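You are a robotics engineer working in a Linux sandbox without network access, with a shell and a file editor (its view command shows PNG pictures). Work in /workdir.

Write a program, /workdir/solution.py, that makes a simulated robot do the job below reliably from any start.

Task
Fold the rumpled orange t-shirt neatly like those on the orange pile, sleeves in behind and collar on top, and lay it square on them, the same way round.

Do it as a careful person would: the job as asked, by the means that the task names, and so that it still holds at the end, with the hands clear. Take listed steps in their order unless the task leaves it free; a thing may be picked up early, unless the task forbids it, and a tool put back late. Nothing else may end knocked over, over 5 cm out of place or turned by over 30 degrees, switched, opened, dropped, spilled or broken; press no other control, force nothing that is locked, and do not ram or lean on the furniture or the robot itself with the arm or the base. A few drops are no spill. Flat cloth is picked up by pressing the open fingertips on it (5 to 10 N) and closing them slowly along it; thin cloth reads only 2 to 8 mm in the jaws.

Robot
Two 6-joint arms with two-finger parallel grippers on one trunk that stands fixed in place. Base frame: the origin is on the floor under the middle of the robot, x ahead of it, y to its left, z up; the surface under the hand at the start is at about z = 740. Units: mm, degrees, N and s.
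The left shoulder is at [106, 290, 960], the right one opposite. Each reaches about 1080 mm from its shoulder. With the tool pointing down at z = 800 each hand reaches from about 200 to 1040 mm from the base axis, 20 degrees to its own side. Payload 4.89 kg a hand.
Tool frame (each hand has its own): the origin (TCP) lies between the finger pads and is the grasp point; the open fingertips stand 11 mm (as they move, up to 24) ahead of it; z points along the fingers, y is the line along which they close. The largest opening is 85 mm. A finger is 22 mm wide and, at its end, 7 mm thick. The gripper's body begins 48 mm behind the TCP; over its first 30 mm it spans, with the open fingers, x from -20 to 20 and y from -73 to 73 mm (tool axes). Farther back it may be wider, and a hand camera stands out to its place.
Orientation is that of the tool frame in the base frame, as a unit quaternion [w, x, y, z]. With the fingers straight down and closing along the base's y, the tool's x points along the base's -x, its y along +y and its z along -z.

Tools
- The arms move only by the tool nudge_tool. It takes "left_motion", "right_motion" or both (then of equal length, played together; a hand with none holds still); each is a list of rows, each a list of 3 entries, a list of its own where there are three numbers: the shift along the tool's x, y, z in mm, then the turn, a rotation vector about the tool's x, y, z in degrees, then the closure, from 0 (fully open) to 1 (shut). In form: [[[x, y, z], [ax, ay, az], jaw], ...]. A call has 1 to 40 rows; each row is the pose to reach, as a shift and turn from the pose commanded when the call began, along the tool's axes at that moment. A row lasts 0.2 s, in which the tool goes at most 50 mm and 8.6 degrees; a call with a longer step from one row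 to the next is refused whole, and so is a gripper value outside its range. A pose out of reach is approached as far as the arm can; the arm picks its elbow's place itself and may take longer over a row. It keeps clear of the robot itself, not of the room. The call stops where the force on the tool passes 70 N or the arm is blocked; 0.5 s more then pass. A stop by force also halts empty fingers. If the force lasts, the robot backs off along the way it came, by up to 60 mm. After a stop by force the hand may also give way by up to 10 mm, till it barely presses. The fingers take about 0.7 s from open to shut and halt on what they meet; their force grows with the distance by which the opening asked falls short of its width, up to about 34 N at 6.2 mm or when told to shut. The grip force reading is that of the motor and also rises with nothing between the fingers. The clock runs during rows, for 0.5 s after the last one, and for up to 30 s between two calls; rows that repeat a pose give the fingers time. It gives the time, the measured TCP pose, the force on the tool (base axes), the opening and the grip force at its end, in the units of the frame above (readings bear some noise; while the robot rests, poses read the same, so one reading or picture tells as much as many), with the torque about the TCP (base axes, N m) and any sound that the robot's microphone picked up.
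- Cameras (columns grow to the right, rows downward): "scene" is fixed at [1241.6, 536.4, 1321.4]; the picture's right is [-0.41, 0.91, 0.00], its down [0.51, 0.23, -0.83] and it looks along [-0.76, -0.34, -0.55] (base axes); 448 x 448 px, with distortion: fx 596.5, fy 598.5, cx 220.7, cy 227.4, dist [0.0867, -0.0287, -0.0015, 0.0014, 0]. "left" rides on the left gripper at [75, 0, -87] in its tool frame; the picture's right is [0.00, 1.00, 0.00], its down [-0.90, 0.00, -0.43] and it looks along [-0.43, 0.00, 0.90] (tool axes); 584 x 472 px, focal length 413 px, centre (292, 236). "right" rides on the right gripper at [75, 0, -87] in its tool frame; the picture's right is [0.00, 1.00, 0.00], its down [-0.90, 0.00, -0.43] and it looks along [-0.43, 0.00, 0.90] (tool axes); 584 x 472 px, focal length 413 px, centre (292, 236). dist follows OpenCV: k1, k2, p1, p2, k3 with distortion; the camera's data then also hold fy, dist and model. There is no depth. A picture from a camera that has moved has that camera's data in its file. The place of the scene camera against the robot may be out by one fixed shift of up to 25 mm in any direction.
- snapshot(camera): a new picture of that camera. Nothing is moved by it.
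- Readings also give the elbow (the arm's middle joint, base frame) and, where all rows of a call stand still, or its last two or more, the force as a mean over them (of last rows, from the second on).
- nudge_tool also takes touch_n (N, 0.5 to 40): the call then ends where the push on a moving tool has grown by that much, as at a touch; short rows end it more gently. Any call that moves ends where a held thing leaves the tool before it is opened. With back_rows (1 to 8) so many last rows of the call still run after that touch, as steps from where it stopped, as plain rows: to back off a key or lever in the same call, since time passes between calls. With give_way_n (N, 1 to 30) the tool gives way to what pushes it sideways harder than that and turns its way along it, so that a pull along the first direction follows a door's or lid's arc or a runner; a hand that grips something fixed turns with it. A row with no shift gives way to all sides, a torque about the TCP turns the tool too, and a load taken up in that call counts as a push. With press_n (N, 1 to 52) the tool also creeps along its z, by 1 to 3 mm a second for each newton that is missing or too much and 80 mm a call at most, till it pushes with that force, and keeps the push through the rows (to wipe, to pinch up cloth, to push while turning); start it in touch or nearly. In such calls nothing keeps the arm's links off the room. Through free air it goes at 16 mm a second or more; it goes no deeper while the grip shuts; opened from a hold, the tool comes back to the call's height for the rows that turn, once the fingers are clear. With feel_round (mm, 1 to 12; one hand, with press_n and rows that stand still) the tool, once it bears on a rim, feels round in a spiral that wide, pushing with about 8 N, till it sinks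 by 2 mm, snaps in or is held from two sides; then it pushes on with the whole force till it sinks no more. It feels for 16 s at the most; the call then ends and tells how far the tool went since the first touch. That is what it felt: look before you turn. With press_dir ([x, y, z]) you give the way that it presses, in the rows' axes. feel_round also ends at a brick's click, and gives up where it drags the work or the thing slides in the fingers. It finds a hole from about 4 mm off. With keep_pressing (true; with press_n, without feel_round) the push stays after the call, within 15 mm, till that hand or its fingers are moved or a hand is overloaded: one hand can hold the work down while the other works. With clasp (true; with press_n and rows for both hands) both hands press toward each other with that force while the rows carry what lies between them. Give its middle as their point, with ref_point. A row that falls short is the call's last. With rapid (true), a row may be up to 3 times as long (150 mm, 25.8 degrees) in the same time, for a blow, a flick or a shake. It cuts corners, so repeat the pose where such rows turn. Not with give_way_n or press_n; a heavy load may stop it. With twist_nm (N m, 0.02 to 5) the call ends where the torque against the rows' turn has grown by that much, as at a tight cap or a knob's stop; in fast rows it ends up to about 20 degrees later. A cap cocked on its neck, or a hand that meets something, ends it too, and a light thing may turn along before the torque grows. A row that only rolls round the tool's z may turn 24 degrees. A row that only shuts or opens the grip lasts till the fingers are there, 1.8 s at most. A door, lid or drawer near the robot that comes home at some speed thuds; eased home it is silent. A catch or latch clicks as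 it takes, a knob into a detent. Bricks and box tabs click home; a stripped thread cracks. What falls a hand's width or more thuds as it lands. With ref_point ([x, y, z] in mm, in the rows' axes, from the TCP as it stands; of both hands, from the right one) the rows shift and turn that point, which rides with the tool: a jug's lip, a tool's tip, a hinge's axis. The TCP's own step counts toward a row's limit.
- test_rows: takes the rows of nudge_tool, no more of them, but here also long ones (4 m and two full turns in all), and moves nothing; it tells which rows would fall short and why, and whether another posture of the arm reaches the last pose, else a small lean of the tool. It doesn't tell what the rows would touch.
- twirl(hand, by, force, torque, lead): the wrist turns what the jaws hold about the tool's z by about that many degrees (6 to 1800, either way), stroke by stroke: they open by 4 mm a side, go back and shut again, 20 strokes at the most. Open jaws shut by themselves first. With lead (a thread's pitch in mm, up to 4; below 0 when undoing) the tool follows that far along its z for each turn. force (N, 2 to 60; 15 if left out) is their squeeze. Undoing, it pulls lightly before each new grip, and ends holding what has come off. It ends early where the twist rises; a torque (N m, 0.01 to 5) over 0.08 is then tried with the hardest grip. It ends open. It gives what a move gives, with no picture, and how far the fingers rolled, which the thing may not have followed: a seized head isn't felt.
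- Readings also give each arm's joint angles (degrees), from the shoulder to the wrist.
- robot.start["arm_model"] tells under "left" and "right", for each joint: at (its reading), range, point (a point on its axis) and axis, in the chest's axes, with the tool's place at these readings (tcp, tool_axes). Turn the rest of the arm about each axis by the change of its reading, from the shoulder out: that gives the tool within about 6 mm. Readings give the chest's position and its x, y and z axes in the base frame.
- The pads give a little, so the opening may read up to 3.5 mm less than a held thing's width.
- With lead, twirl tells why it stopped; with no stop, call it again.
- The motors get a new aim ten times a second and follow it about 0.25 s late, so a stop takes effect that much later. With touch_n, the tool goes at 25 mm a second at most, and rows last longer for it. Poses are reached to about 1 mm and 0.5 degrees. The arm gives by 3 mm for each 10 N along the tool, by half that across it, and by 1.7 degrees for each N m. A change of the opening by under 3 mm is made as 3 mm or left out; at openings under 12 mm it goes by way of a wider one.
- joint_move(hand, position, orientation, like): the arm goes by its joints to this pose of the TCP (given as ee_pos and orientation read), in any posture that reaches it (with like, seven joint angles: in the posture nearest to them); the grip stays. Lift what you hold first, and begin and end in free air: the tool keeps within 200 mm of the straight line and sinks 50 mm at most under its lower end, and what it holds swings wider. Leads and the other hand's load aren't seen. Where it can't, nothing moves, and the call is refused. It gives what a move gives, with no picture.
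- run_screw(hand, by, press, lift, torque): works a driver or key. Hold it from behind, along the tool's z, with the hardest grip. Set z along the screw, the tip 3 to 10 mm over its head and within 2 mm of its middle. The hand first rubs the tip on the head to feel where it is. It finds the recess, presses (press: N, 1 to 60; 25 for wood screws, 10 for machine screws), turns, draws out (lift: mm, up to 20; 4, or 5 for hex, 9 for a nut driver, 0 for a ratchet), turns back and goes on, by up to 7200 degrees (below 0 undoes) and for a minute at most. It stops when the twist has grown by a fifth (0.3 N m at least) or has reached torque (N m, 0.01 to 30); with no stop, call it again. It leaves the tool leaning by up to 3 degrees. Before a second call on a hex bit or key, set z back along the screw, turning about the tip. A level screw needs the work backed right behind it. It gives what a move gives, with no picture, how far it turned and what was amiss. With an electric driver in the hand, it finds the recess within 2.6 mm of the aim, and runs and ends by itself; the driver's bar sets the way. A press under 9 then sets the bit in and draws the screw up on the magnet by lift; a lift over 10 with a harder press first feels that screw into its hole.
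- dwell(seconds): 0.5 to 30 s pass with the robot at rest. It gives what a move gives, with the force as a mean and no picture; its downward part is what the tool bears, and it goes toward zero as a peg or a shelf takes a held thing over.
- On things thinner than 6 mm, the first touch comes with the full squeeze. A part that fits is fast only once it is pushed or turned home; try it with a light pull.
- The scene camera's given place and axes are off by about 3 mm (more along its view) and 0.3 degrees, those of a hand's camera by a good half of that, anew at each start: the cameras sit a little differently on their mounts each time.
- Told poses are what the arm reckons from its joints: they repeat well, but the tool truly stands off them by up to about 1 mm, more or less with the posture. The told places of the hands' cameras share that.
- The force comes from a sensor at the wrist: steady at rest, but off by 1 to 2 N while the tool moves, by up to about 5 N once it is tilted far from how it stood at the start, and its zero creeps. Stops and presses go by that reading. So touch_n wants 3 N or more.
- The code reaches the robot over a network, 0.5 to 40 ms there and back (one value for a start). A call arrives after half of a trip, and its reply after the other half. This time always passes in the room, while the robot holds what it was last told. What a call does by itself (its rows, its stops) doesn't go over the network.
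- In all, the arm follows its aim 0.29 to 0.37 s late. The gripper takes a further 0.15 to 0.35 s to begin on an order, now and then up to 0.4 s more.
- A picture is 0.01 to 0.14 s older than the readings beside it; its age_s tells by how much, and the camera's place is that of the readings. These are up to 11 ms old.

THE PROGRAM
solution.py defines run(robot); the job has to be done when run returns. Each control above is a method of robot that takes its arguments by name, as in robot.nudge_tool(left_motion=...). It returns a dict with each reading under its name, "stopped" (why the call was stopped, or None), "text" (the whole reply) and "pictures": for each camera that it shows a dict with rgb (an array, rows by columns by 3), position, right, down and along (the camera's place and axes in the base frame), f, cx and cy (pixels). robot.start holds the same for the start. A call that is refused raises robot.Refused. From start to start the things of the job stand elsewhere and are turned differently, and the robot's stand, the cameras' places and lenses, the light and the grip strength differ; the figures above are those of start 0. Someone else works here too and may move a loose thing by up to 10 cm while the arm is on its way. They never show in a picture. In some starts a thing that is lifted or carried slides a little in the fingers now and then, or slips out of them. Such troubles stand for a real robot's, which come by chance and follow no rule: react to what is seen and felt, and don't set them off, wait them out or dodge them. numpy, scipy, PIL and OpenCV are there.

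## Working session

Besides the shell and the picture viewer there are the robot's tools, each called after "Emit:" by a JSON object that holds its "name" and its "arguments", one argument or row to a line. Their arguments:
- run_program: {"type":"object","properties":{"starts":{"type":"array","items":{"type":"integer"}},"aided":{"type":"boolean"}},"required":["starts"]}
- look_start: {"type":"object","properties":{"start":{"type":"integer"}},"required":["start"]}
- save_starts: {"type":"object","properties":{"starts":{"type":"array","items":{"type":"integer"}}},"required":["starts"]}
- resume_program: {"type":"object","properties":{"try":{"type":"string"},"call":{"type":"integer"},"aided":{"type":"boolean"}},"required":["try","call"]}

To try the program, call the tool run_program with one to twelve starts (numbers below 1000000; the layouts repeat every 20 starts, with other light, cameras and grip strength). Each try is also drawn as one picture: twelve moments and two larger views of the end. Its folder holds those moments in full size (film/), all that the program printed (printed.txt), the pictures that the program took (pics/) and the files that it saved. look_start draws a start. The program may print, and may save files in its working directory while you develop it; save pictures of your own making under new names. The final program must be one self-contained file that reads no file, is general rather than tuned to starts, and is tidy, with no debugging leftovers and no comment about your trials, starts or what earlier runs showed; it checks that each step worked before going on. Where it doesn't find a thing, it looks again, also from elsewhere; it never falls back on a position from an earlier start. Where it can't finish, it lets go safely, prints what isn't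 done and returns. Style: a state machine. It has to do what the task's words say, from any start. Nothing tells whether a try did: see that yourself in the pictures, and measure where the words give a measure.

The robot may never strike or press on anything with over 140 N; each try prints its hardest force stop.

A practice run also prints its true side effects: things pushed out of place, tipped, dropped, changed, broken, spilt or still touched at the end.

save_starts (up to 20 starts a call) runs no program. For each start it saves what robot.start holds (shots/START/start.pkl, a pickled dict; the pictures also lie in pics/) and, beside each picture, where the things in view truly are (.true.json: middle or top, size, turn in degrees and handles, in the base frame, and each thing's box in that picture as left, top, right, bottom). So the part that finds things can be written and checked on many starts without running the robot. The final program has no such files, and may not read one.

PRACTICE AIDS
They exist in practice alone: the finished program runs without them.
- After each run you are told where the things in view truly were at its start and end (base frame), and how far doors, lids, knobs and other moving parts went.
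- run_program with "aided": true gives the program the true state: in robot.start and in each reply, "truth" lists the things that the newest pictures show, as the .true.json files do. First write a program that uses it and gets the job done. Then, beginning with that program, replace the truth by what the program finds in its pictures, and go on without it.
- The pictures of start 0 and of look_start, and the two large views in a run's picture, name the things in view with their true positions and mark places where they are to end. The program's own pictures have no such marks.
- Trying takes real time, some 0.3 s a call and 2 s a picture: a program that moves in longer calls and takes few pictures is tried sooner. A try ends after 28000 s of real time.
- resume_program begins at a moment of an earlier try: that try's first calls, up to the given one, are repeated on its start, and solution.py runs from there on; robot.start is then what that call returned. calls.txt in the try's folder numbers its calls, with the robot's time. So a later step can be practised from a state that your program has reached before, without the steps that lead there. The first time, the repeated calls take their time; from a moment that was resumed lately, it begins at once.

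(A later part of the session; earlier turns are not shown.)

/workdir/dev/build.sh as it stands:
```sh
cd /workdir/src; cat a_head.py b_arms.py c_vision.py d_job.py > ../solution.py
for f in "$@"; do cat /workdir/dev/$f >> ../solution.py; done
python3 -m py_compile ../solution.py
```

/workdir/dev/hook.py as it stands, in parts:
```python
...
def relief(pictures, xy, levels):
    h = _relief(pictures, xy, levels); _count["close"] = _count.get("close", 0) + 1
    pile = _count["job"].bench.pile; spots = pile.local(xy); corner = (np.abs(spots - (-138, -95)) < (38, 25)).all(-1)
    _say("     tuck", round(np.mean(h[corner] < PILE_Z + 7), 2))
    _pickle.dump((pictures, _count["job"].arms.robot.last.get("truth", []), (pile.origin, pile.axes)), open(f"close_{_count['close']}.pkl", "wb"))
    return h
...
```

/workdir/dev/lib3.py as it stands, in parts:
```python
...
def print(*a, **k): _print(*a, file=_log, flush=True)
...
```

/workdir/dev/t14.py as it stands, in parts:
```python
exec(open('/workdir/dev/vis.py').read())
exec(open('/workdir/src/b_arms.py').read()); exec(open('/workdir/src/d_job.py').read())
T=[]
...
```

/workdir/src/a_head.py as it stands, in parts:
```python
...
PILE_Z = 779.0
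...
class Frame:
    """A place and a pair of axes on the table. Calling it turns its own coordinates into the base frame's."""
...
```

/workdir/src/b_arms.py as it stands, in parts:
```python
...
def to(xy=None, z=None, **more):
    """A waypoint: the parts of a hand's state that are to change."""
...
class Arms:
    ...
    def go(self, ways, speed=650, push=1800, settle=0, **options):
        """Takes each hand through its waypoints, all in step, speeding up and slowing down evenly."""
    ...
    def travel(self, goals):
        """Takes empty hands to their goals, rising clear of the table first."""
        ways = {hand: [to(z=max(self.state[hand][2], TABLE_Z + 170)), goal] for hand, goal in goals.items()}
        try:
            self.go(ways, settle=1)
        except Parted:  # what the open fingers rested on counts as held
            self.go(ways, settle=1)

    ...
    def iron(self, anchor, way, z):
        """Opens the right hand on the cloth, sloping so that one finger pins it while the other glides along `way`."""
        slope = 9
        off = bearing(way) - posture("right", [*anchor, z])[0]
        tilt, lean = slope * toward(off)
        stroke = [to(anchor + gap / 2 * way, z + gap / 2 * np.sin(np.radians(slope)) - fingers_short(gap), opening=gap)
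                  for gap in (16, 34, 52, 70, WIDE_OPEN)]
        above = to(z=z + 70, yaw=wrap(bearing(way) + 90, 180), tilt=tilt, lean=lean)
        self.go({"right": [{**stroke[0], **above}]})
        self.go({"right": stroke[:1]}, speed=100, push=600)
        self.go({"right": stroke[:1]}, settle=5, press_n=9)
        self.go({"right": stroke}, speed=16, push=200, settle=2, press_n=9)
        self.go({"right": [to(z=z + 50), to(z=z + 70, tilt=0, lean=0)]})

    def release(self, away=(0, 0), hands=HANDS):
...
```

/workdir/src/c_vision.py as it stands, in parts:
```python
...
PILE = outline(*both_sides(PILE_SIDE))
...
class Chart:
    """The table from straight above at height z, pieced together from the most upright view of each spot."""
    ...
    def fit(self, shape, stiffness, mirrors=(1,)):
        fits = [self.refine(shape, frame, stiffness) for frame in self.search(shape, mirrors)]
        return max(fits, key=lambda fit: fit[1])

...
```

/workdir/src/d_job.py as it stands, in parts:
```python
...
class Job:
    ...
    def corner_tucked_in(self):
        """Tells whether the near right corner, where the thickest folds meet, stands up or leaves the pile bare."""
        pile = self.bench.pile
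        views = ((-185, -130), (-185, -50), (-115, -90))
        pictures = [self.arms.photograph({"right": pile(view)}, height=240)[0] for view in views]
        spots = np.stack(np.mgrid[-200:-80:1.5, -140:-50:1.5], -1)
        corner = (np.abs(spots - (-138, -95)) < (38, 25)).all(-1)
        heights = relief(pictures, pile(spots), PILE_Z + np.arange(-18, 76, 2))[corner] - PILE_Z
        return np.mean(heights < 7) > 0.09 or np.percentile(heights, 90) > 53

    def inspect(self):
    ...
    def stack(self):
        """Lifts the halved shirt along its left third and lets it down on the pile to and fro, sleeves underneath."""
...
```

Emit:
{"name": "run_program", "arguments": {
  "starts": [2004,2006,2008,2009,2011,2012,2015,2017,2000,2002,2013,2014]
}}

```text
start 2004: the program ran to its end; ended at 189 s after 110 calls; force stops 0; side effects: none; picture: runs/054_start2004/film.png
truly, at the start (base frame, mm): orange t-shirt middle [605.0, 131.0, 781.0], its own corners (two of the hem, then the upper outer ends) [[476.0, 193.0, 742.0], [608.0, 149.0, 741.0], [509.0, 67.0, 743.0], [547.0, 219.0, 741.0]], the middle of its top edge [743.0, 103.0, 749.0], 13% lying open; folded orange t-shirt middle [824.0, -276.0, 769.0], turned -83.0 degrees; folded orange t-shirt middle [840.0, -275.0, 749.0], turned -85.0 degrees
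truly, at the end (base frame, mm): orange t-shirt middle [808.0, -280.0, 791.0], its own corners (two of the hem, then the upper outer ends) [[935.0, -213.0, 781.0], [938.0, -308.0, 789.0], [867.0, -226.0, 780.0], [873.0, -280.0, 788.0]], the middle of its top edge [1001.0, -261.0, 781.0], 30% lying open; folded orange t-shirt middle [824.0, -277.0, 769.0], turned -83.0 degrees; folded orange t-shirt middle [840.0, -275.0, 749.0], turned -85.0 degrees
square_up: stopped in row 3 (right hand): the held thing left the tool; the commanded pose is now the measured one
The shirt lies folded on the pile.

start 2006: the program ran to its end; ended at 208 s after 121 calls; force stops 0; side effects: none; picture: runs/054_start2006/film.png
truly, at the start (base frame, mm): orange t-shirt middle [548.0, 1.0, 781.0], its own corners (two of the hem, then the upper outer ends) [[429.0, 81.0, 742.0], [553.0, 19.0, 741.0], [443.0, -49.0, 743.0], [503.0, 97.0, 741.0]], the middle of its top edge [680.0, -46.0, 749.0], 13% lying open; folded orange t-shirt middle [755.0, -335.0, 769.0], turned -103.0 degrees; folded orange t-shirt middle [768.0, -342.0, 749.0], turned -106.0 degrees
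truly, at the end (base frame, mm): orange t-shirt middle [737.0, -330.0, 791.0], its own corners (two of the hem, then the upper outer ends) [[911.0, -307.0, 781.0], [863.0, -416.0, 781.0], [802.0, -298.0, 781.0], [771.0, -359.0, 784.0]], the middle of its top edge [909.0, -376.0, 781.0], 29% lying open; folded orange t-shirt middle [755.0, -335.0, 769.0], turned -103.0 degrees; folded orange t-shirt middle [768.0, -342.0, 749.0], turned -106.0 degrees
The shirt lies folded on the pile.

start 2008: the program ran to its end; ended at 196 s after 118 calls; force stops 0; side effects: none; picture: runs/054_start2008/film.png
truly, at the start (base frame, mm): orange t-shirt middle [683.0, -11.0, 781.0], its own corners (two of the hem, then the upper outer ends) [[545.0, 26.0, 742.0], [682.0, 8.0, 741.0], [600.0, -92.0, 743.0], [610.0, 65.0, 741.0]], the middle of its top edge [823.0, -13.0, 749.0], 13% lying open; folded orange t-shirt middle [640.0, -387.0, 769.0], turned -68.0 degrees; folded orange t-shirt middle [655.0, -394.0, 749.0], turned -71.0 degrees
truly, at the end (base frame, mm): orange t-shirt middle [632.0, -403.0, 790.0], its own corners (two of the hem, then the upper outer ends) [[766.0, -284.0, 781.0], [774.0, -378.0, 781.0], [663.0, -347.0, 780.0], [680.0, -412.0, 788.0]], the middle of its top edge [793.0, -333.0, 781.0], 29% lying open
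The shirt lies folded on the pile.

start 2009: the program ran to its end; ended at 189 s after 116 calls; force stops 0; side effects: none; picture: runs/054_start2009/film.png
truly, at the start (base frame, mm): orange t-shirt middle [760.0, -54.0, 781.0], its own corners (two of the hem, then the upper outer ends) [[648.0, 34.0, 742.0], [767.0, -37.0, 741.0], [653.0, -96.0, 743.0], [723.0, 44.0, 741.0]], the middle of its top edge [888.0, -112.0, 749.0], 13% lying open; folded orange t-shirt middle [730.0, -335.0, 769.0], turned -70.0 degrees; folded orange t-shirt middle [745.0, -340.0, 749.0], turned -72.0 degrees
truly, at the end (base frame, mm): orange t-shirt middle [721.0, -355.0, 791.0], its own corners (two of the hem, then the upper outer ends) [[856.0, -258.0, 781.0], [880.0, -356.0, 781.0], [755.0, -303.0, 780.0], [765.0, -370.0, 794.0]], the middle of its top edge [880.0, -289.0, 784.0], 28% lying open
The shirt lies folded on the pile.

start 2011: the program ran to its end; ended at 211 s after 125 calls; force stops 0; side effects: none; picture: runs/054_start2011/film.png
truly, at the start (base frame, mm): orange t-shirt middle [736.0, 112.0, 781.0], its own corners (two of the hem, then the upper outer ends) [[593.0, 108.0, 742.0], [730.0, 130.0, 741.0], [681.0, 11.0, 743.0], [644.0, 163.0, 741.0]], the middle of its top edge [871.0, 151.0, 749.0], 13% lying open
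truly, at the end (base frame, mm): orange t-shirt middle [828.0, -293.0, 792.0], its own corners (two of the hem, then the upper outer ends) [[991.0, -277.0, 781.0], [957.0, -380.0, 781.0], [874.0, -271.0, 780.0], [870.0, -340.0, 788.0]], the middle of its top edge [996.0, -338.0, 781.0], 27% lying open; folded orange t-shirt middle [842.0, -295.0, 769.0], turned -103.0 degrees; folded orange t-shirt middle [855.0, -302.0, 749.0], turned -106.0 degrees
square_up: stopped in row 3 (right hand): the held thing left the tool; the commanded pose is now the measured one
The shirt lies folded on the pile.

start 2012: the program ran to its end; ended at 365 s after 202 calls; force stops 0; side effects: none; picture: runs/054_start2012/film.png
truly, at the start (base frame, mm): orange t-shirt middle [715.0, 129.0, 781.0], its own corners (two of the hem, then the upper outer ends) [[581.0, 177.0, 742.0], [716.0, 148.0, 741.0], [627.0, 55.0, 743.0], [649.0, 210.0, 741.0]], the middle of its top edge [855.0, 116.0, 749.0], 13% lying open; folded orange t-shirt middle [667.0, -287.0, 769.0], turned -71.0 degrees; folded orange t-shirt middle [682.0, -292.0, 749.0], turned -74.0 degrees
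truly, at the end (base frame, mm): orange t-shirt middle [642.0, -292.0, 791.0], its own corners (two of the hem, then the upper outer ends) [[779.0, -194.0, 781.0], [796.0, -298.0, 781.0], [645.0, -235.0, 780.0], [710.0, -313.0, 794.0]], the middle of its top edge [814.0, -244.0, 784.0], 28% lying open
square_up: stopped in row 3 (right hand): the held thing left the tool; the commanded pose is now the measured one
The shirt lies folded on the pile.

start 2015: the program ran to its end; ended at 200 s after 121 calls; force stops 0; side effects: none; picture: runs/054_start2015/film.png
truly, at the start (base frame, mm): orange t-shirt middle [824.0, -233.0, 781.0], its own corners (two of the hem, then the upper outer ends) [[681.0, -227.0, 742.0], [819.0, -215.0, 741.0], [761.0, -329.0, 743.0], [736.0, -175.0, 741.0]], the middle of its top edge [961.0, -204.0, 749.0], 13% lying open; folded orange t-shirt middle [940.0, -498.0, 769.0], turned -98.0 degrees; folded orange t-shirt middle [955.0, -510.0, 749.0], turned -101.0 degrees
truly, at the end (base frame, mm): orange t-shirt middle [927.0, -500.0, 790.0], its own corners (two of the hem, then the upper outer ends) [[1097.0, -442.0, 781.0], [1075.0, -577.0, 781.0], [965.0, -471.0, 780.0], [965.0, -535.0, 789.0]], the middle of its top edge [1101.0, -525.0, 783.0], 29% lying open
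The shirt lies folded on the pile.

start 2017: the program ran to its end; ended at 166 s after 99 calls; force stops 0; side effects: none; picture: runs/054_start2017/film.png
truly, at the start (base frame, mm): orange t-shirt middle [628.0, -61.0, 781.0], its own corners (two of the hem, then the upper outer ends) [[521.0, 33.0, 742.0], [636.0, -45.0, 741.0], [519.0, -98.0, 743.0], [596.0, 39.0, 741.0]], the middle of its top edge [753.0, -125.0, 749.0], 13% lying open; folded orange t-shirt middle [545.0, -388.0, 769.0], turned -93.0 degrees; folded orange t-shirt middle [562.0, -400.0, 749.0], turned -96.0 degrees
truly, at the end (base frame, mm): orange t-shirt middle [532.0, -386.0, 791.0], its own corners (two of the hem, then the upper outer ends) [[690.0, -356.0, 782.0], [667.0, -458.0, 781.0], [575.0, -360.0, 780.0], [564.0, -425.0, 790.0]], the middle of its top edge [714.0, -392.0, 781.0], 29% lying open
The shirt lies folded on the pile.

start 2000: the program ran to its end; ended at 210 s after 125 calls; force stops 0; side effects: none; picture: runs/054_start2000/film.png
truly, at the start (base frame, mm): orange t-shirt middle [831.0, 311.0, 781.0], its own corners (two of the hem, then the upper outer ends) [[725.0, 407.0, 742.0], [839.0, 327.0, 741.0], [721.0, 276.0, 743.0], [800.0, 411.0, 741.0]], the middle of its top edge [955.0, 245.0, 749.0], 13% lying open; folded orange t-shirt middle [722.0, -2.0, 769.0], turned -98.0 degrees; folded orange t-shirt middle [737.0, -14.0, 749.0], turned -101.0 degrees
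truly, at the end (base frame, mm): orange t-shirt middle [699.0, 2.0, 791.0], its own corners (two of the hem, then the upper outer ends) [[866.0, 37.0, 781.0], [834.0, -56.0, 780.0], [754.0, 42.0, 780.0], [732.0, -33.0, 788.0]], the middle of its top edge [871.0, -13.0, 782.0], 28% lying open
The shirt lies folded on the pile.

start 2002: the program ran to its end; ended at 228 s after 135 calls; force stops 0; side effects: none; picture: runs/054_start2002/film.png
truly, at the start (base frame, mm): orange t-shirt middle [692.0, -400.0, 781.0], its own corners (two of the hem, then the upper outer ends) [[550.0, -415.0, 742.0], [685.0, -383.0, 741.0], [645.0, -505.0, 743.0], [597.0, -355.0, 741.0]], the middle of its top edge [824.0, -351.0, 749.0], 13% lying open; folded orange t-shirt middle [731.0, -763.0, 769.0], turned -102.0 degrees; folded orange t-shirt middle [745.0, -771.0, 749.0], turned -105.0 degrees
truly, at the end (base frame, mm): orange t-shirt middle [700.0, -761.0, 790.0], its own corners (two of the hem, then the upper outer ends) [[885.0, -714.0, 783.0], [828.0, -814.0, 781.0], [772.0, -729.0, 780.0], [707.0, -787.0, 787.0]], the middle of its top edge [877.0, -778.0, 783.0], 29% lying open
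The shirt lies folded on the pile.

start 2013: the program ran to its end; ended at 191 s after 112 calls; force stops 0; side effects: none; picture: runs/054_start2013/film.png
truly, at the start (base frame, mm): orange t-shirt middle [614.0, -75.0, 781.0], its own corners (two of the hem, then the upper outer ends) [[501.0, 12.0, 742.0], [621.0, -58.0, 741.0], [507.0, -119.0, 743.0], [576.0, 22.0, 741.0]], the middle of its top edge [743.0, -132.0, 749.0], 13% lying open; folded orange t-shirt middle [592.0, -372.0, 769.0], turned -95.0 degrees; folded orange t-shirt middle [608.0, -386.0, 749.0], turned -97.0 degrees
truly, at the end (base frame, mm): orange t-shirt middle [575.0, -373.0, 790.0], its own corners (two of the hem, then the upper outer ends) [[729.0, -342.0, 781.0], [729.0, -431.0, 781.0], [619.0, -338.0, 780.0], [619.0, -419.0, 788.0]], the middle of its top edge [757.0, -381.0, 781.0], 29% lying open
The shirt lies folded on the pile.

start 2014: the program ran to its end; ended at 233 s after 138 calls; force stops 0; side effects: none; picture: runs/054_start2014/film.png
truly, at the start (base frame, mm): orange t-shirt middle [669.0, -439.0, 781.0], its own corners (two of the hem, then the upper outer ends) [[543.0, -371.0, 742.0], [672.0, -421.0, 741.0], [570.0, -498.0, 743.0], [615.0, -348.0, 741.0]], the middle of its top edge [805.0, -473.0, 749.0], 13% lying open; folded orange t-shirt middle [660.0, -797.0, 769.0], turned -72.0 degrees
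truly, at the end (base frame, mm): orange t-shirt middle [630.0, -820.0, 790.0], its own corners (two of the hem, then the upper outer ends) [[778.0, -720.0, 781.0], [768.0, -815.0, 781.0], [658.0, -776.0, 780.0], [695.0, -842.0, 790.0]], the middle of its top edge [803.0, -780.0, 781.0], 29% lying open
The shirt lies folded on the pile.
```

```bash
cd /workdir/dev; cmp ../solution.py ../solution_v1.py && echo same; cat ../runs/054_start2004/pics/$(ls ../runs/054_start2004/pics | tail -2 | head -1) | head -40 | tr -d '\n '; echo; for r in 2004 2011 2012 2006; do echo $r; ls ../runs/054_start$r/pics | grep png | tail -16 | tr '\n' ' '; echo; tail -32 ../runs/054_start$r/calls.txt | awk '{printf "%s:%s:%s ", $1,$2,substr($4,1,1)}'; echo; done; cat vis.py | head -20; sed -n '/def sweep/,/^def /p' tools.py
```

```text
same
{"position":[755.7,-252.7,1230.1],"right":[-0.0007,1.0,-0.0002],"down":[0.9022,0.0008,0.4312],"along":[0.4312,0.0001,-0.9022],"f":413.4,"cx":292.0,"cy":236.0,"age_s":0.032}
2004
073_right.png 075_left.png 076_right.png 079_right.png 091_left.png 092_right.png 094_left.png 095_right.png 097_right.png 110_right.png 112_right.png 114_right.png 128_right.png 131_right.png 133_right.png 135_right.png 
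79:136.4:n 80:138.4:n 81:141.7:n 82:142.9:n 83:147.8:n 84:150.6:n 85:153.7:n 86:156.0:n 87:158.5:n 88:158.5:s 89:160.0:n 90:160.0:s 91:161.5:n 92:161.5:s 93:163.4:n 94:165.1:n 95:167.0:n 96:170.7:n 97:172.0:n 98:173.1:n 99:174.8:n 100:176.6:n 101:180.3:n 102:181.7:n 103:183.8:n 104:183.8:s 105:185.5:n 106:185.5:s 107:187.2:n 108:187.2:s 109:188.9:n 110:188.9:s 
2011
090_right.png 092_left.png 093_right.png 096_right.png 108_left.png 109_right.png 111_left.png 112_right.png 114_right.png 127_right.png 129_right.png 131_right.png 145_right.png 147_right.png 149_right.png 151_right.png 
94:161.2:n 95:163.0:n 96:166.2:n 97:167.4:n 98:171.8:n 99:174.5:n 100:177.1:n 101:180.2:n 102:182.6:n 103:182.6:s 104:184.0:n 105:184.0:s 106:185.4:n 107:185.4:s 108:187.3:n 109:188.9:n 110:190.7:n 111:194.3:n 112:195.5:n 113:197.1:n 114:198.7:n 115:200.5:n 116:204.1:n 117:205.1:n 118:207.1:n 119:207.1:s 120:208.7:n 121:208.7:s 122:210.3:n 123:210.3:s 124:211.3:n 125:211.4:s 
2012
175_right.png 177_left.png 178_right.png 180_right.png 196_left.png 197_right.png 199_left.png 200_right.png 203_right.png 214_right.png 216_right.png 218_right.png 231_right.png 234_right.png 236_right.png 238_right.png 
171:311.0:n 172:312.9:n 173:316.2:n 174:317.5:n 175:322.5:n 176:325.4:n 177:328.6:n 178:331.9:n 179:334.4:n 180:334.4:s 181:335.9:n 182:335.9:s 183:337.4:n 184:337.4:s 185:339.4:n 186:341.1:n 187:342.9:n 188:346.6:n 189:347.9:n 190:349.6:n 191:351.3:n 192:353.2:n 193:356.8:n 194:357.9:n 195:360.0:n 196:360.1:s 197:361.9:n 198:361.9:s 199:363.6:n 200:363.6:s 201:365.3:n 202:365.4:s 
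2006
075_right.png 078_left.png 079_right.png 081_right.png 101_left.png 102_right.png 104_left.png 105_right.png 107_right.png 120_right.png 122_right.png 124_right.png 141_right.png 143_right.png 146_right.png 148_right.png 
90:161.3:n 91:165.8:n 92:168.6:n 93:171.3:n 94:174.6:n 95:177.1:n 96:177.1:s 97:178.6:n 98:178.7:s 99:180.2:n 100:180.2:s 101:181.8:n 102:182.7:n 103:184.6:n 104:185.9:n 105:187.7:n 106:189.2:n 107:190.9:n 108:192.4:n 109:194.1:n 110:195.6:n 111:197.3:n 112:198.6:n 113:200.6:n 114:202.9:n 115:202.9:s 116:204.6:n 117:204.6:s 118:206.4:n 119:206.4:s 120:208.1:n 121:208.2:s 
import sys,time,pickle,glob,os
exec(open('/workdir/src/a_head.py').read()+open('/workdir/src/c_vision.py').read())
import tools
def crop(ch,c,half=(200,200),scale=1.0,layer=None,pics=None,z=746):
    x0,y0=c[0]-half[0],c[1]-half[1]
    im=tools.mosaic(pics,z=z,x0=x0,x1=x0+2*half[0]-.01,y0=y0,y1=y0+2*half[1]-.01,res=1/scale)
    px=lambda p:(int(round((p[1]-y0)*scale)),int(round((p[0]-x0)*scale)))
    if layer is not None:
        for k in cv2.findContours(np.uint8(layer),cv2.RETR_LIST,cv2.CHAIN_APPROX_NONE)[0]:
            cv2.polylines(im,[np.int32([px(ch.GRID[r,c_]) for c_,r in k[:,0]])],True,(0,255,255),1)
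    return im,px
def tile(name,T,cols):
    while len(T)%cols: T.append(T[0]*0)
    tools.save(name,np.vstack([np.hstack(T[i:i+cols]) for i in range(0,len(T),cols)]))
def sweep(pics,c,a,half=(240,200),res=2.0,zs=np.arange(736,850,2.0),win=5):
    """height map in the frame of centre c, heading a (rows along heading)"""
    A=np.array([np.cos(np.radians(a)),np.sin(np.radians(a))]); B=np.array([-A[1],A[0]])
    S,T=np.meshgrid(np.arange(-half[0],half[0],res),np.arange(-half[1],half[1],res),indexing='ij')
    XY=np.array(c)+S[...,None]*A+T[...,None]*B
    G=[np.log(cv2.GaussianBlur(p['rgb'].astype('f4').mean(2),(0,0),0.8)+5) for p in pics]
    best=np.full(S.shape,-9.);H=np.zeros(S.shape); col=np.zeros(S.shape+(3,),'u1')
    bl=lambda x,s=win:cv2.GaussianBlur(x,(0,0),s)
    for z in zs:
        I=[];ok=[]
        for p,g in zip(pics,G):
            u,v=project(p,np.dstack([XY,np.full(S.shape,z)])); u=u.astype('f4');v=v.astype('f4')
            i=cv2.remap(g,u,v,cv2.INTER_LINEAR,borderMode=cv2.BORDER_REPLICATE); i=i-bl(i,3); I.append(i/np.sqrt(bl(i*i,2)+1e-5)); ok.append(cv2.remap(1-FING,u,v,cv2.INTER_NEAREST)>0)
            if p is pics[0]: c0=cv2.remap(p['rgb'],u,v,cv2.INTER_LINEAR)
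        num=0;den=1e-6
        for i in range(len(I)):
            for j in range(i):
                w=(ok[i]&ok[j]).astype('f4'); num=num+bl(I[i]*I[j]*w); den=den+bl(w)
        s=num/np.maximum(den,.5); m=s>best; best[m]=s[m];H[m]=z;col[m]=c0[m]
    return H,best,col
def heights(name,items,z0=740,z1=840):
```

```bash
cd /workdir/dev; cat > clean.py <<'EOF'
"""rebuild inspect/close-up pkl's from a clean run's pictures"""
import sys, glob, json, pickle, numpy as np, cv2
from PIL import Image
exec("".join(open(f"/workdir/src/{n}.py").read() for n in ("a_head","b_arms","c_vision","d_job")))
def load(f):
    d=json.load(open(f[:-4]+".json")); d["rgb"]=np.array(Image.open(f).convert("RGB")); return d
for r in sys.argv[1:]:
    fs=sorted(glob.glob(f"/workdir/runs/{r}/pics/*_right.png"),key=lambda f:int(f.split("/")[-1].split("_")[0]))
    z=np.array([json.load(open(f[:-4]+".json"))["position"][2] for f in fs])
    close=np.flatnonzero((z<1110)&(z>1060)); close=close[close>0]
    last=close[-1]; first=last
    while first-1 in close: first-=1
    pile,q=Chart([load(fs[first-1])],PILE_Z-4).fit(PILE,1e5)
    P=(pile.origin,pile.axes)
    pickle.dump(([load(f) for f in fs[last+1:last+5]],[],P),open(f"/workdir/runs/{r}/look99_inspect.pkl","wb"))
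    for k,i in enumerate(range(first,last+1,3)):
        pickle.dump(([load(f) for f in fs[i:i+3]],[],P),open(f"/workdir/runs/{r}/close_{k+1}.pkl","wb"))
    print(r,pile.origin.round(),round(pile.heading,1),round(q,2),"close-ups",last+1-first,"of",len(close))
EOF
R=$(cd ../runs; ls -d 054_*); python3 clean.py $R; python3 fin.py f $R; python3 t22.py '054*'
```

```text
054_start2000 [ 668. -308.] -8.4 0.99 close-ups 3 of 3
054_start2002 [ 745. -395.] -12.7 0.99 close-ups 3 of 3
054_start2004 [ 827. -279.] 7.1 1.0 close-ups 3 of 3
054_start2006 [ 756. -335.] -13.1 0.99 close-ups 3 of 3
054_start2008 [ 597. -287.] 22.1 0.99 close-ups 3 of 3
054_start2009 [ 693. -240.] 20.5 0.99 close-ups 3 of 3
054_start2011 [ 844. -298.] -13.3 1.0 close-ups 3 of 3
054_start2012 [ 663. -290.] 18.9 1.0 close-ups 3 of 3
054_start2013 [ 592. -376.] -4.6 0.99 close-ups 3 of 3
054_start2014 [ 678. -313.] 18.0 1.0 close-ups 6 of 6
054_start2015 [ 894. -274.] -8.2 1.0 close-ups 3 of 3
054_start2017 [ 546. -389.] -3.1 1.0 close-ups 3 of 3
```

View /workdir/pics/f.png

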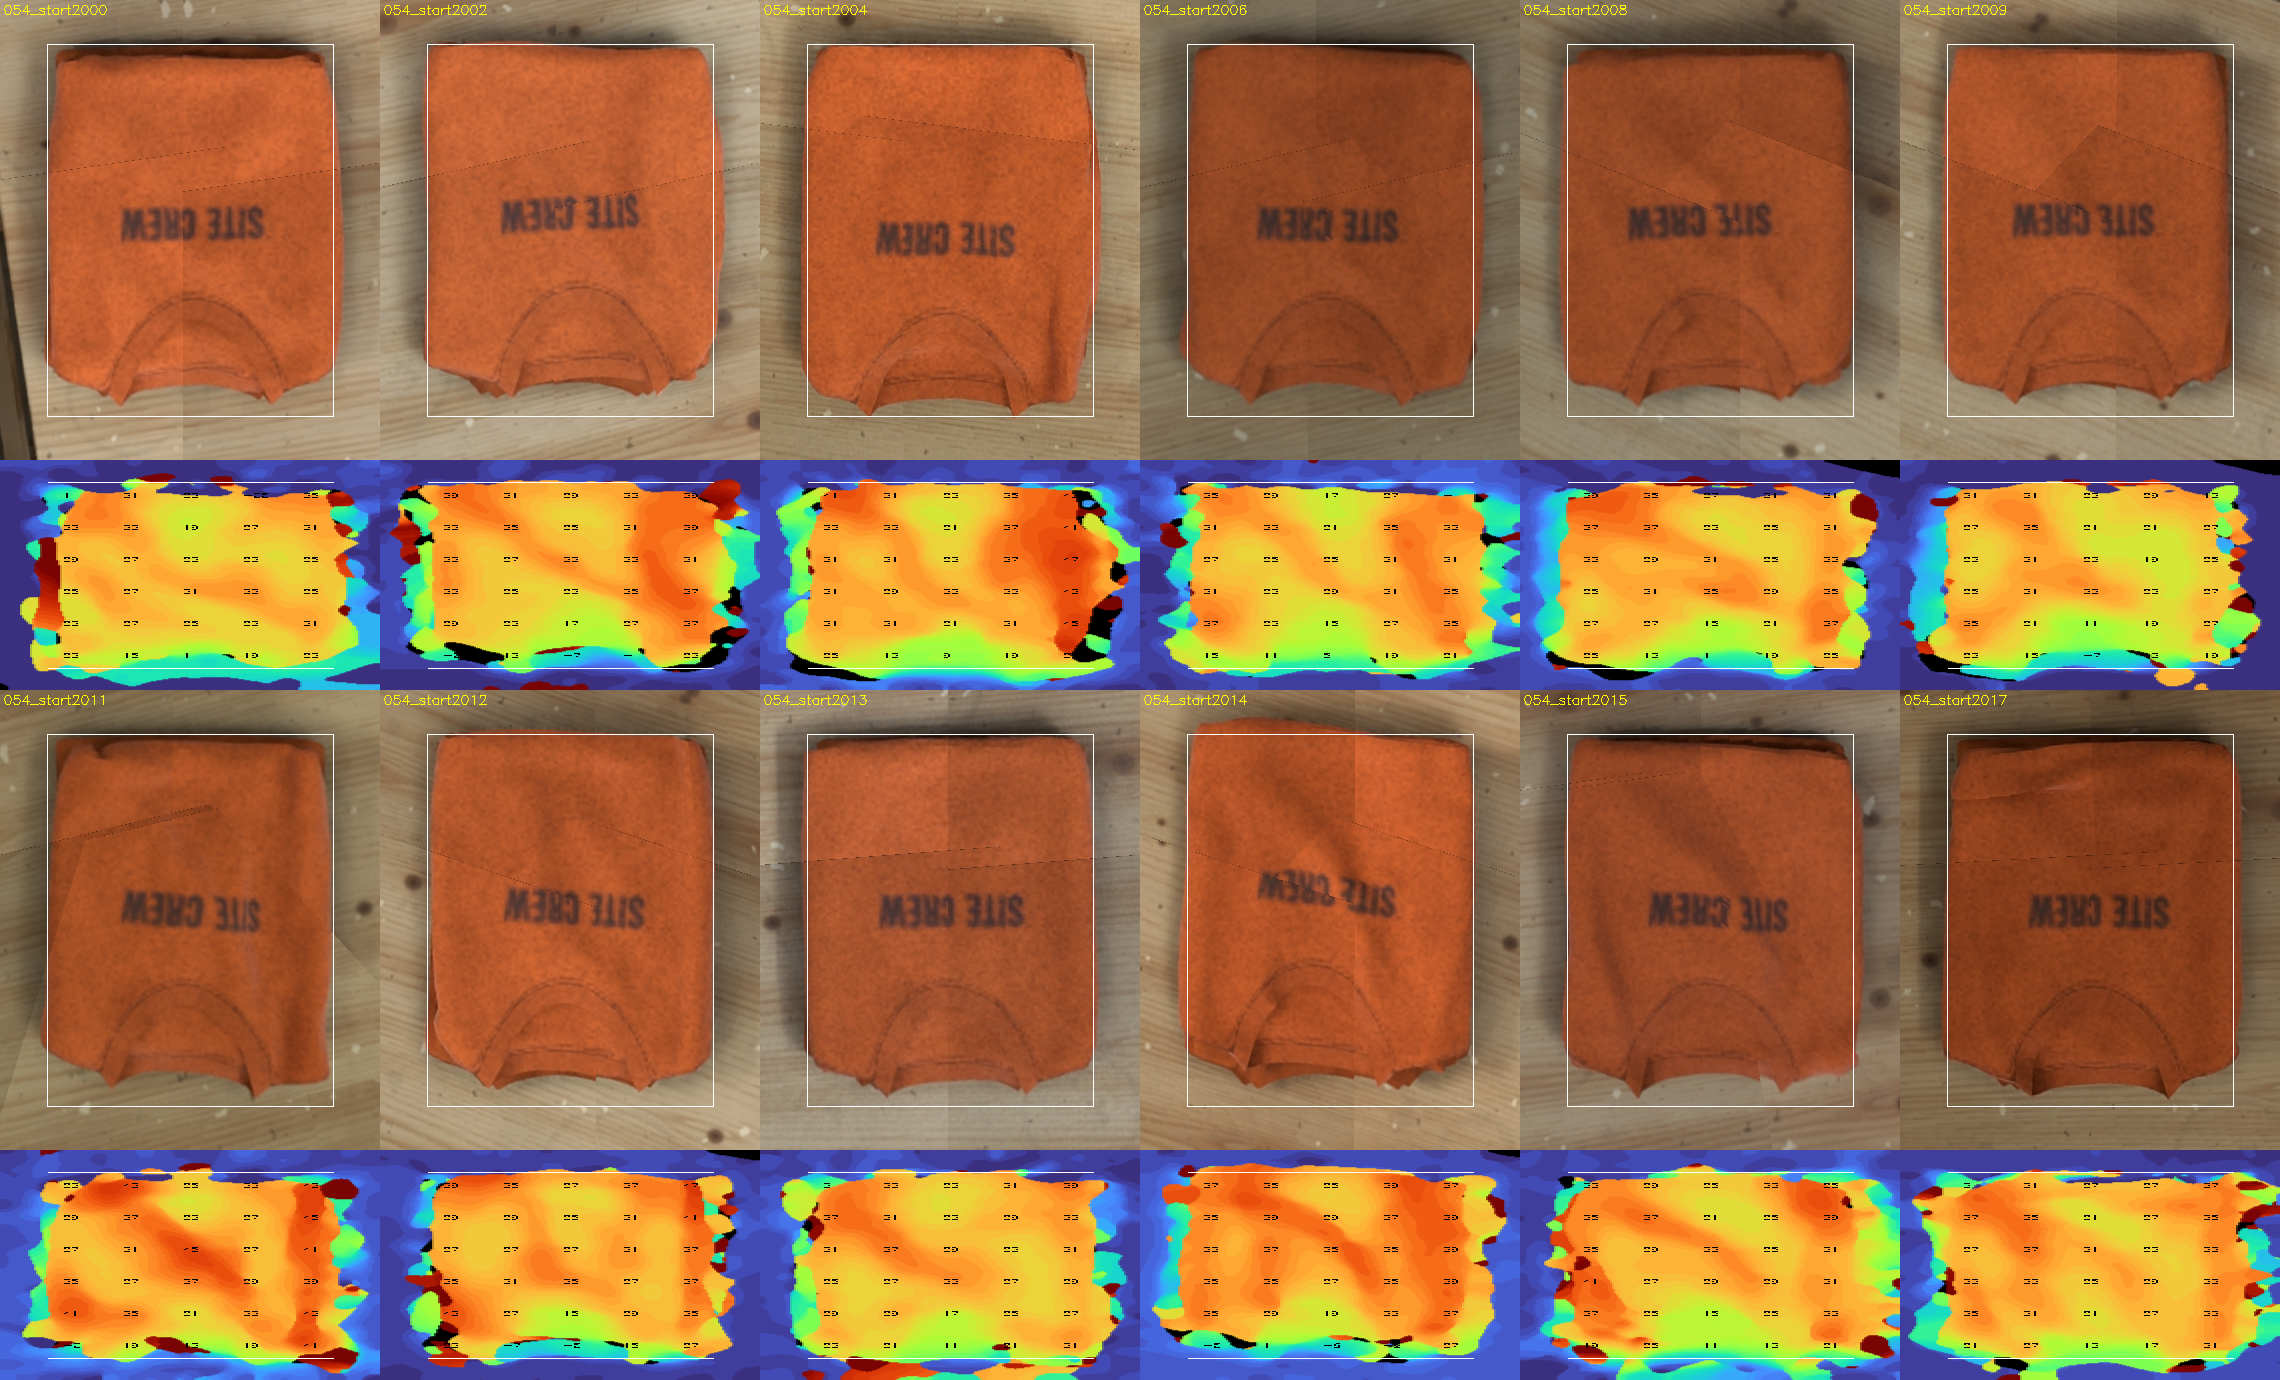

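View /workdir/pics/t.png

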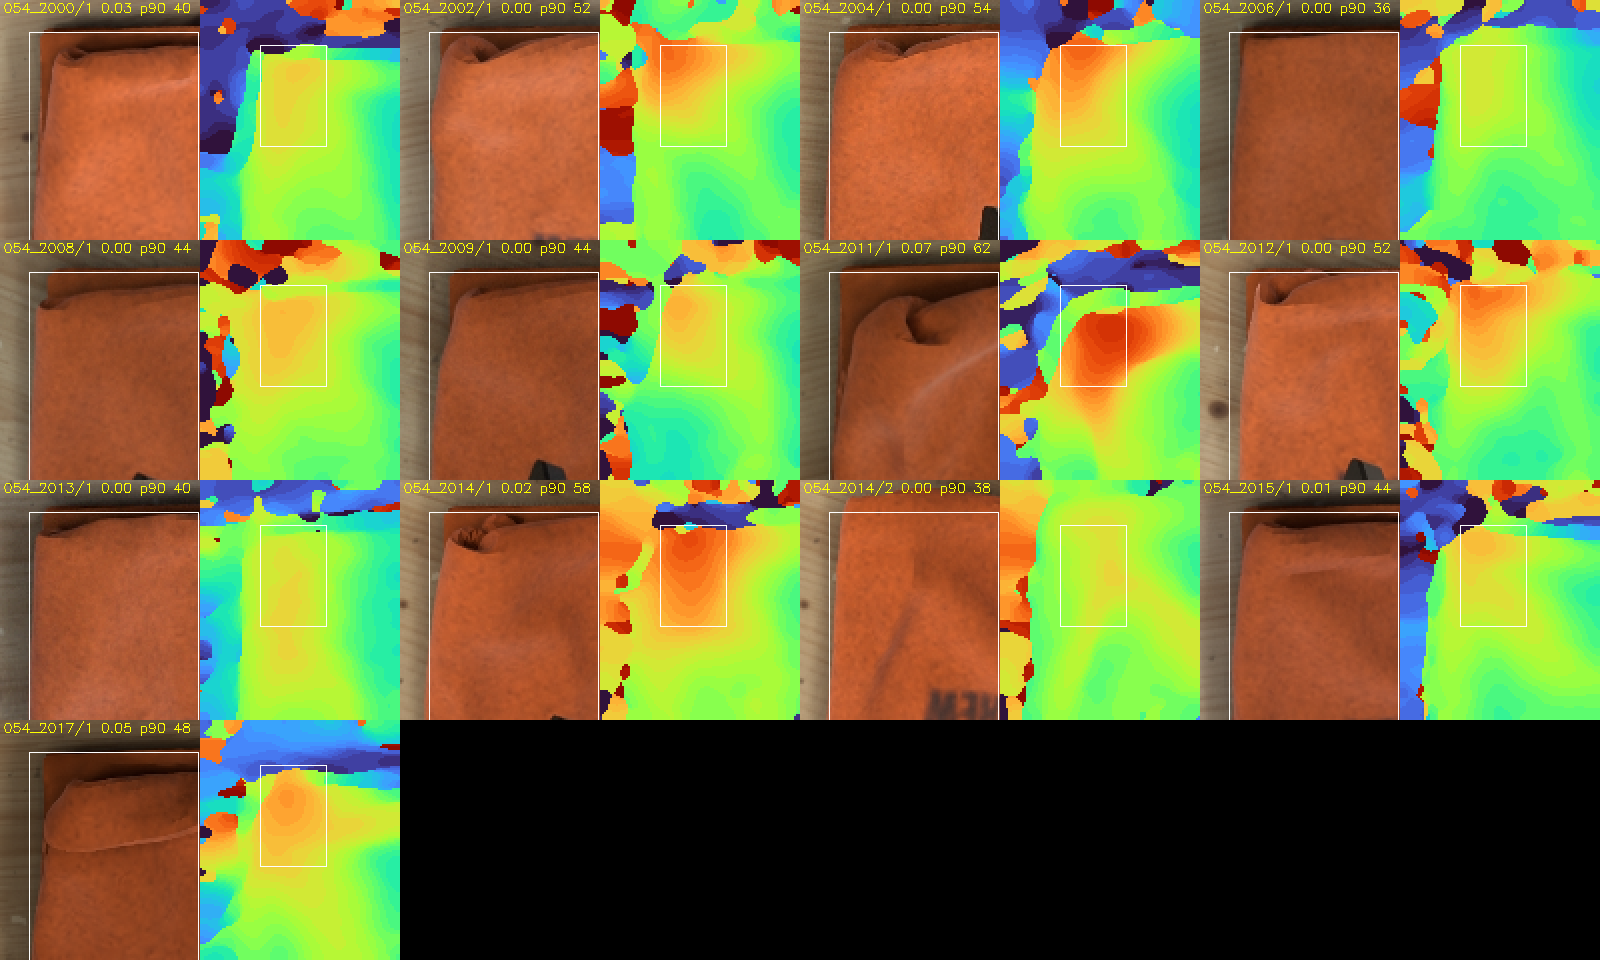

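View /workdir/runs/054_start2014/film.png

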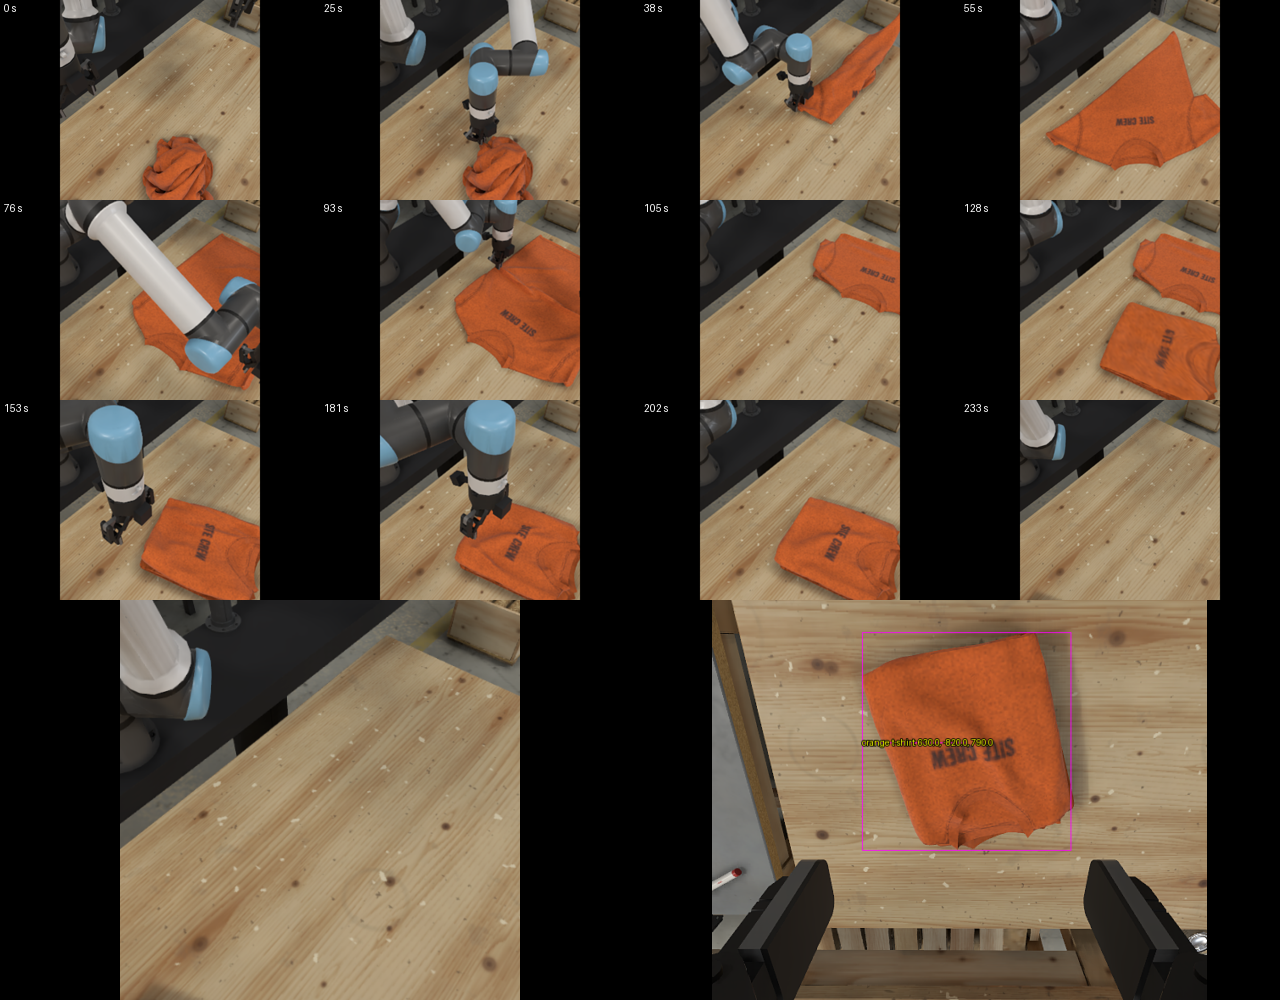

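```bash
cd /workdir; python3 - <<'EOF'
p='/workdir/src/d_job.py'; s=open(p).read()
s=s.replace('''        """Tells whether the near right corner, where the thickest folds meet, stands up or leaves the pile bare."""
''','''        """Tells whether the near right corner, where the thickest folds meet, has curled up and left the pile bare."""
''')
s=s.replace('''        return np.mean(heights < 7) > 0.09 or np.percentile(heights, 90) > 53
''','''        bare, curled = np.mean(heights < 7), np.percentile(heights, 90) > 46
        return bare > (0.035 if curled else 0.09)
''')
open(p,'w').write(s)
p='/workdir/src/b_arms.py'; s=open(p).read()
s=s.replace('''        self.go({"right": [to(z=z + 50), to(z=z + 70, tilt=0, lean=0)]})
''','''        self.travel({"right": to(tilt=0, lean=0)})
''')
open(p,'w').write(s)
EOF
awk 'length>120' src/*.py; cd dev; cat > t23.py <<'EOF'
import sys, glob, pickle, numpy as np, cv2
exec("".join(open(f"/workdir/src/{n}.py").read() for n in ("a_head","b_arms","c_vision","d_job")))
for f in sorted(sum([glob.glob(f"/workdir/runs/{r}/close_*.pkl") for r in sys.argv[1:]], [])):
    pics, truth, (o, a) = pickle.load(open(f, "rb")); pile=Frame(o,a)
    spots = np.stack(np.mgrid[-200:-80:1.5, -140:-50:1.5], -1)
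    corner = (np.abs(spots - (-138, -95)) < (38, 25)).all(-1)
    h = relief(pics, pile(spots), PILE_Z + np.arange(-18, 76, 2))[corner] - PILE_Z
    b,p=np.mean(h<7),np.percentile(h,90)
    print(f[14:-4], round(b,3), p, "IRON" if b>(0.035 if p>46 else 0.09) else "")
EOF
python3 t23.py '04[89]*' '05*'
```

```text
048_start1002/close_1 0.367 62.0 IRON
048_start1002/close_2 0.016 38.0 
049_start1016/close_1 0.127 58.0 IRON
049_start1016/close_2 0.0 36.0 
051_start220/close_1 0.039 42.0 
051_start222/close_1 0.044 58.0 IRON
051_start224/close_1 0.0 46.0 
051_start226/close_1 0.004 58.0 
051_start228/close_1 0.004 40.0 
051_start231/close_1 0.053 58.0 IRON
051_start232/close_1 0.041 64.0 IRON
051_start233/close_1 0.169 52.0 IRON
051_start233/close_2 0.145 32.0 IRON
051_start236/close_1 0.0 48.0 
051_start237/close_1 0.235 48.0 IRON
051_start237/close_2 0.099 30.0 IRON
051_start237/close_3 0.0 48.0 
051_start249/close_1 0.067 50.0 IRON
052_start237/close_1 0.0 36.0 
053_start237/close_1 0.002 44.0 
054_start2000/close_1 0.028 40.0 
054_start2002/close_1 0.0 52.0 
054_start2004/close_1 0.0 54.0 
054_start2006/close_1 0.0 36.0 
054_start2008/close_1 0.0 44.0 
054_start2009/close_1 0.0 44.0 
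054_start2011/close_1 0.06 62.0 IRON
054_start2012/close_1 0.0 54.0 
054_start2013/close_1 0.0 40.0 
054_start2014/close_1 0.006 58.0 
054_start2014/close_2 0.0 38.0 
054_start2015/close_1 0.005 42.0 
054_start2017/close_1 0.039 48.0 IRON
```

```bash
cd /workdir/dev; sed -i 's/return bare > (0.035 if curled else 0.09)/return bare > (0.03 if curled else 0.09)/' ../src/d_job.py; sed 's/^relief=.*/_k=[0]\ndef relief(pictures,xy,levels):\n    _k[0]+=1; return np.full(xy.shape[:-1],PILE_Z+(0 if _k[0]%2 else 20))/' world.py > world2.py; python3 world2.py 1 3 11 15 2>&1 | grep -vE "LOW|unfold|flatten|halve" | cut -c1-200; bash build.sh; cp ../solution.py ../solution_v2.py; diff ../solution_v1.py ../solution.py; tail -4 ../solution.py
```

```text
layout 3
   drag [-19.  98.]
  stack 96s #72 cpu 0.2  r[566, -385]y-12t0l0
  stack 121s #88 cpu 0.7 (68, 25) l[681, 330]y-65t0l0 r[795, 85]y-65t0l0
  square_up 150s #110 cpu 0.2  r[486, -392]y-79t0l-4 r[484, -393]y-79t0l-4 r[473, -417]y-79t0l-4 r[470, -418]y-79t0l-4
   push 1 -100
layout 11
  stack 108s #77 cpu 0.4 (90, 6) l[670, 326]y-65t0l0 r[784, 81]y-65t0l0
  square_up 137s #99 cpu 0.2  r[743, -364]y77t0l1 r[741, -364]y77t0l1 r[721, -382]y77t0l1 r[718, -381]y77t0l1
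layout 15
   drag [-46. 215.]
  stack 97s #72 cpu 0.1  r[933, -500]y-14t0l0
  stack 121s #88 cpu 0.3 (94, 104) l[694, 306]y-65t0l0 r[808, 61]y-65t0l0
  square_up 150s #110 cpu 0.2  r[796, -365]y82t0l0 r[793, -364]y82t0l0 r[775, -384]y82t0l0 r[772, -384]y82t0l0
   push 1 -207
   push 0 76
431c431
<         self.go({"right": [to(z=z + 50), to(z=z + 70, tilt=0, lean=0)]})
---
>         self.travel({"right": to(tilt=0, lean=0)})
1041c1041
<         """Tells whether the near right corner, where the thickest folds meet, stands up or leaves the pile bare."""
---
>         """Tells whether the near right corner, where the thickest folds meet, has curled up and left the pile bare."""
1048c1048,1049
<         return np.mean(heights < 7) > 0.09 or np.percentile(heights, 90) > 53
---
>         bare, curled = np.mean(heights < 7), np.percentile(heights, 90) > 46
>         return bare > (0.03 if curled else 0.09)


def run(robot):
    Job(robot).run()
```

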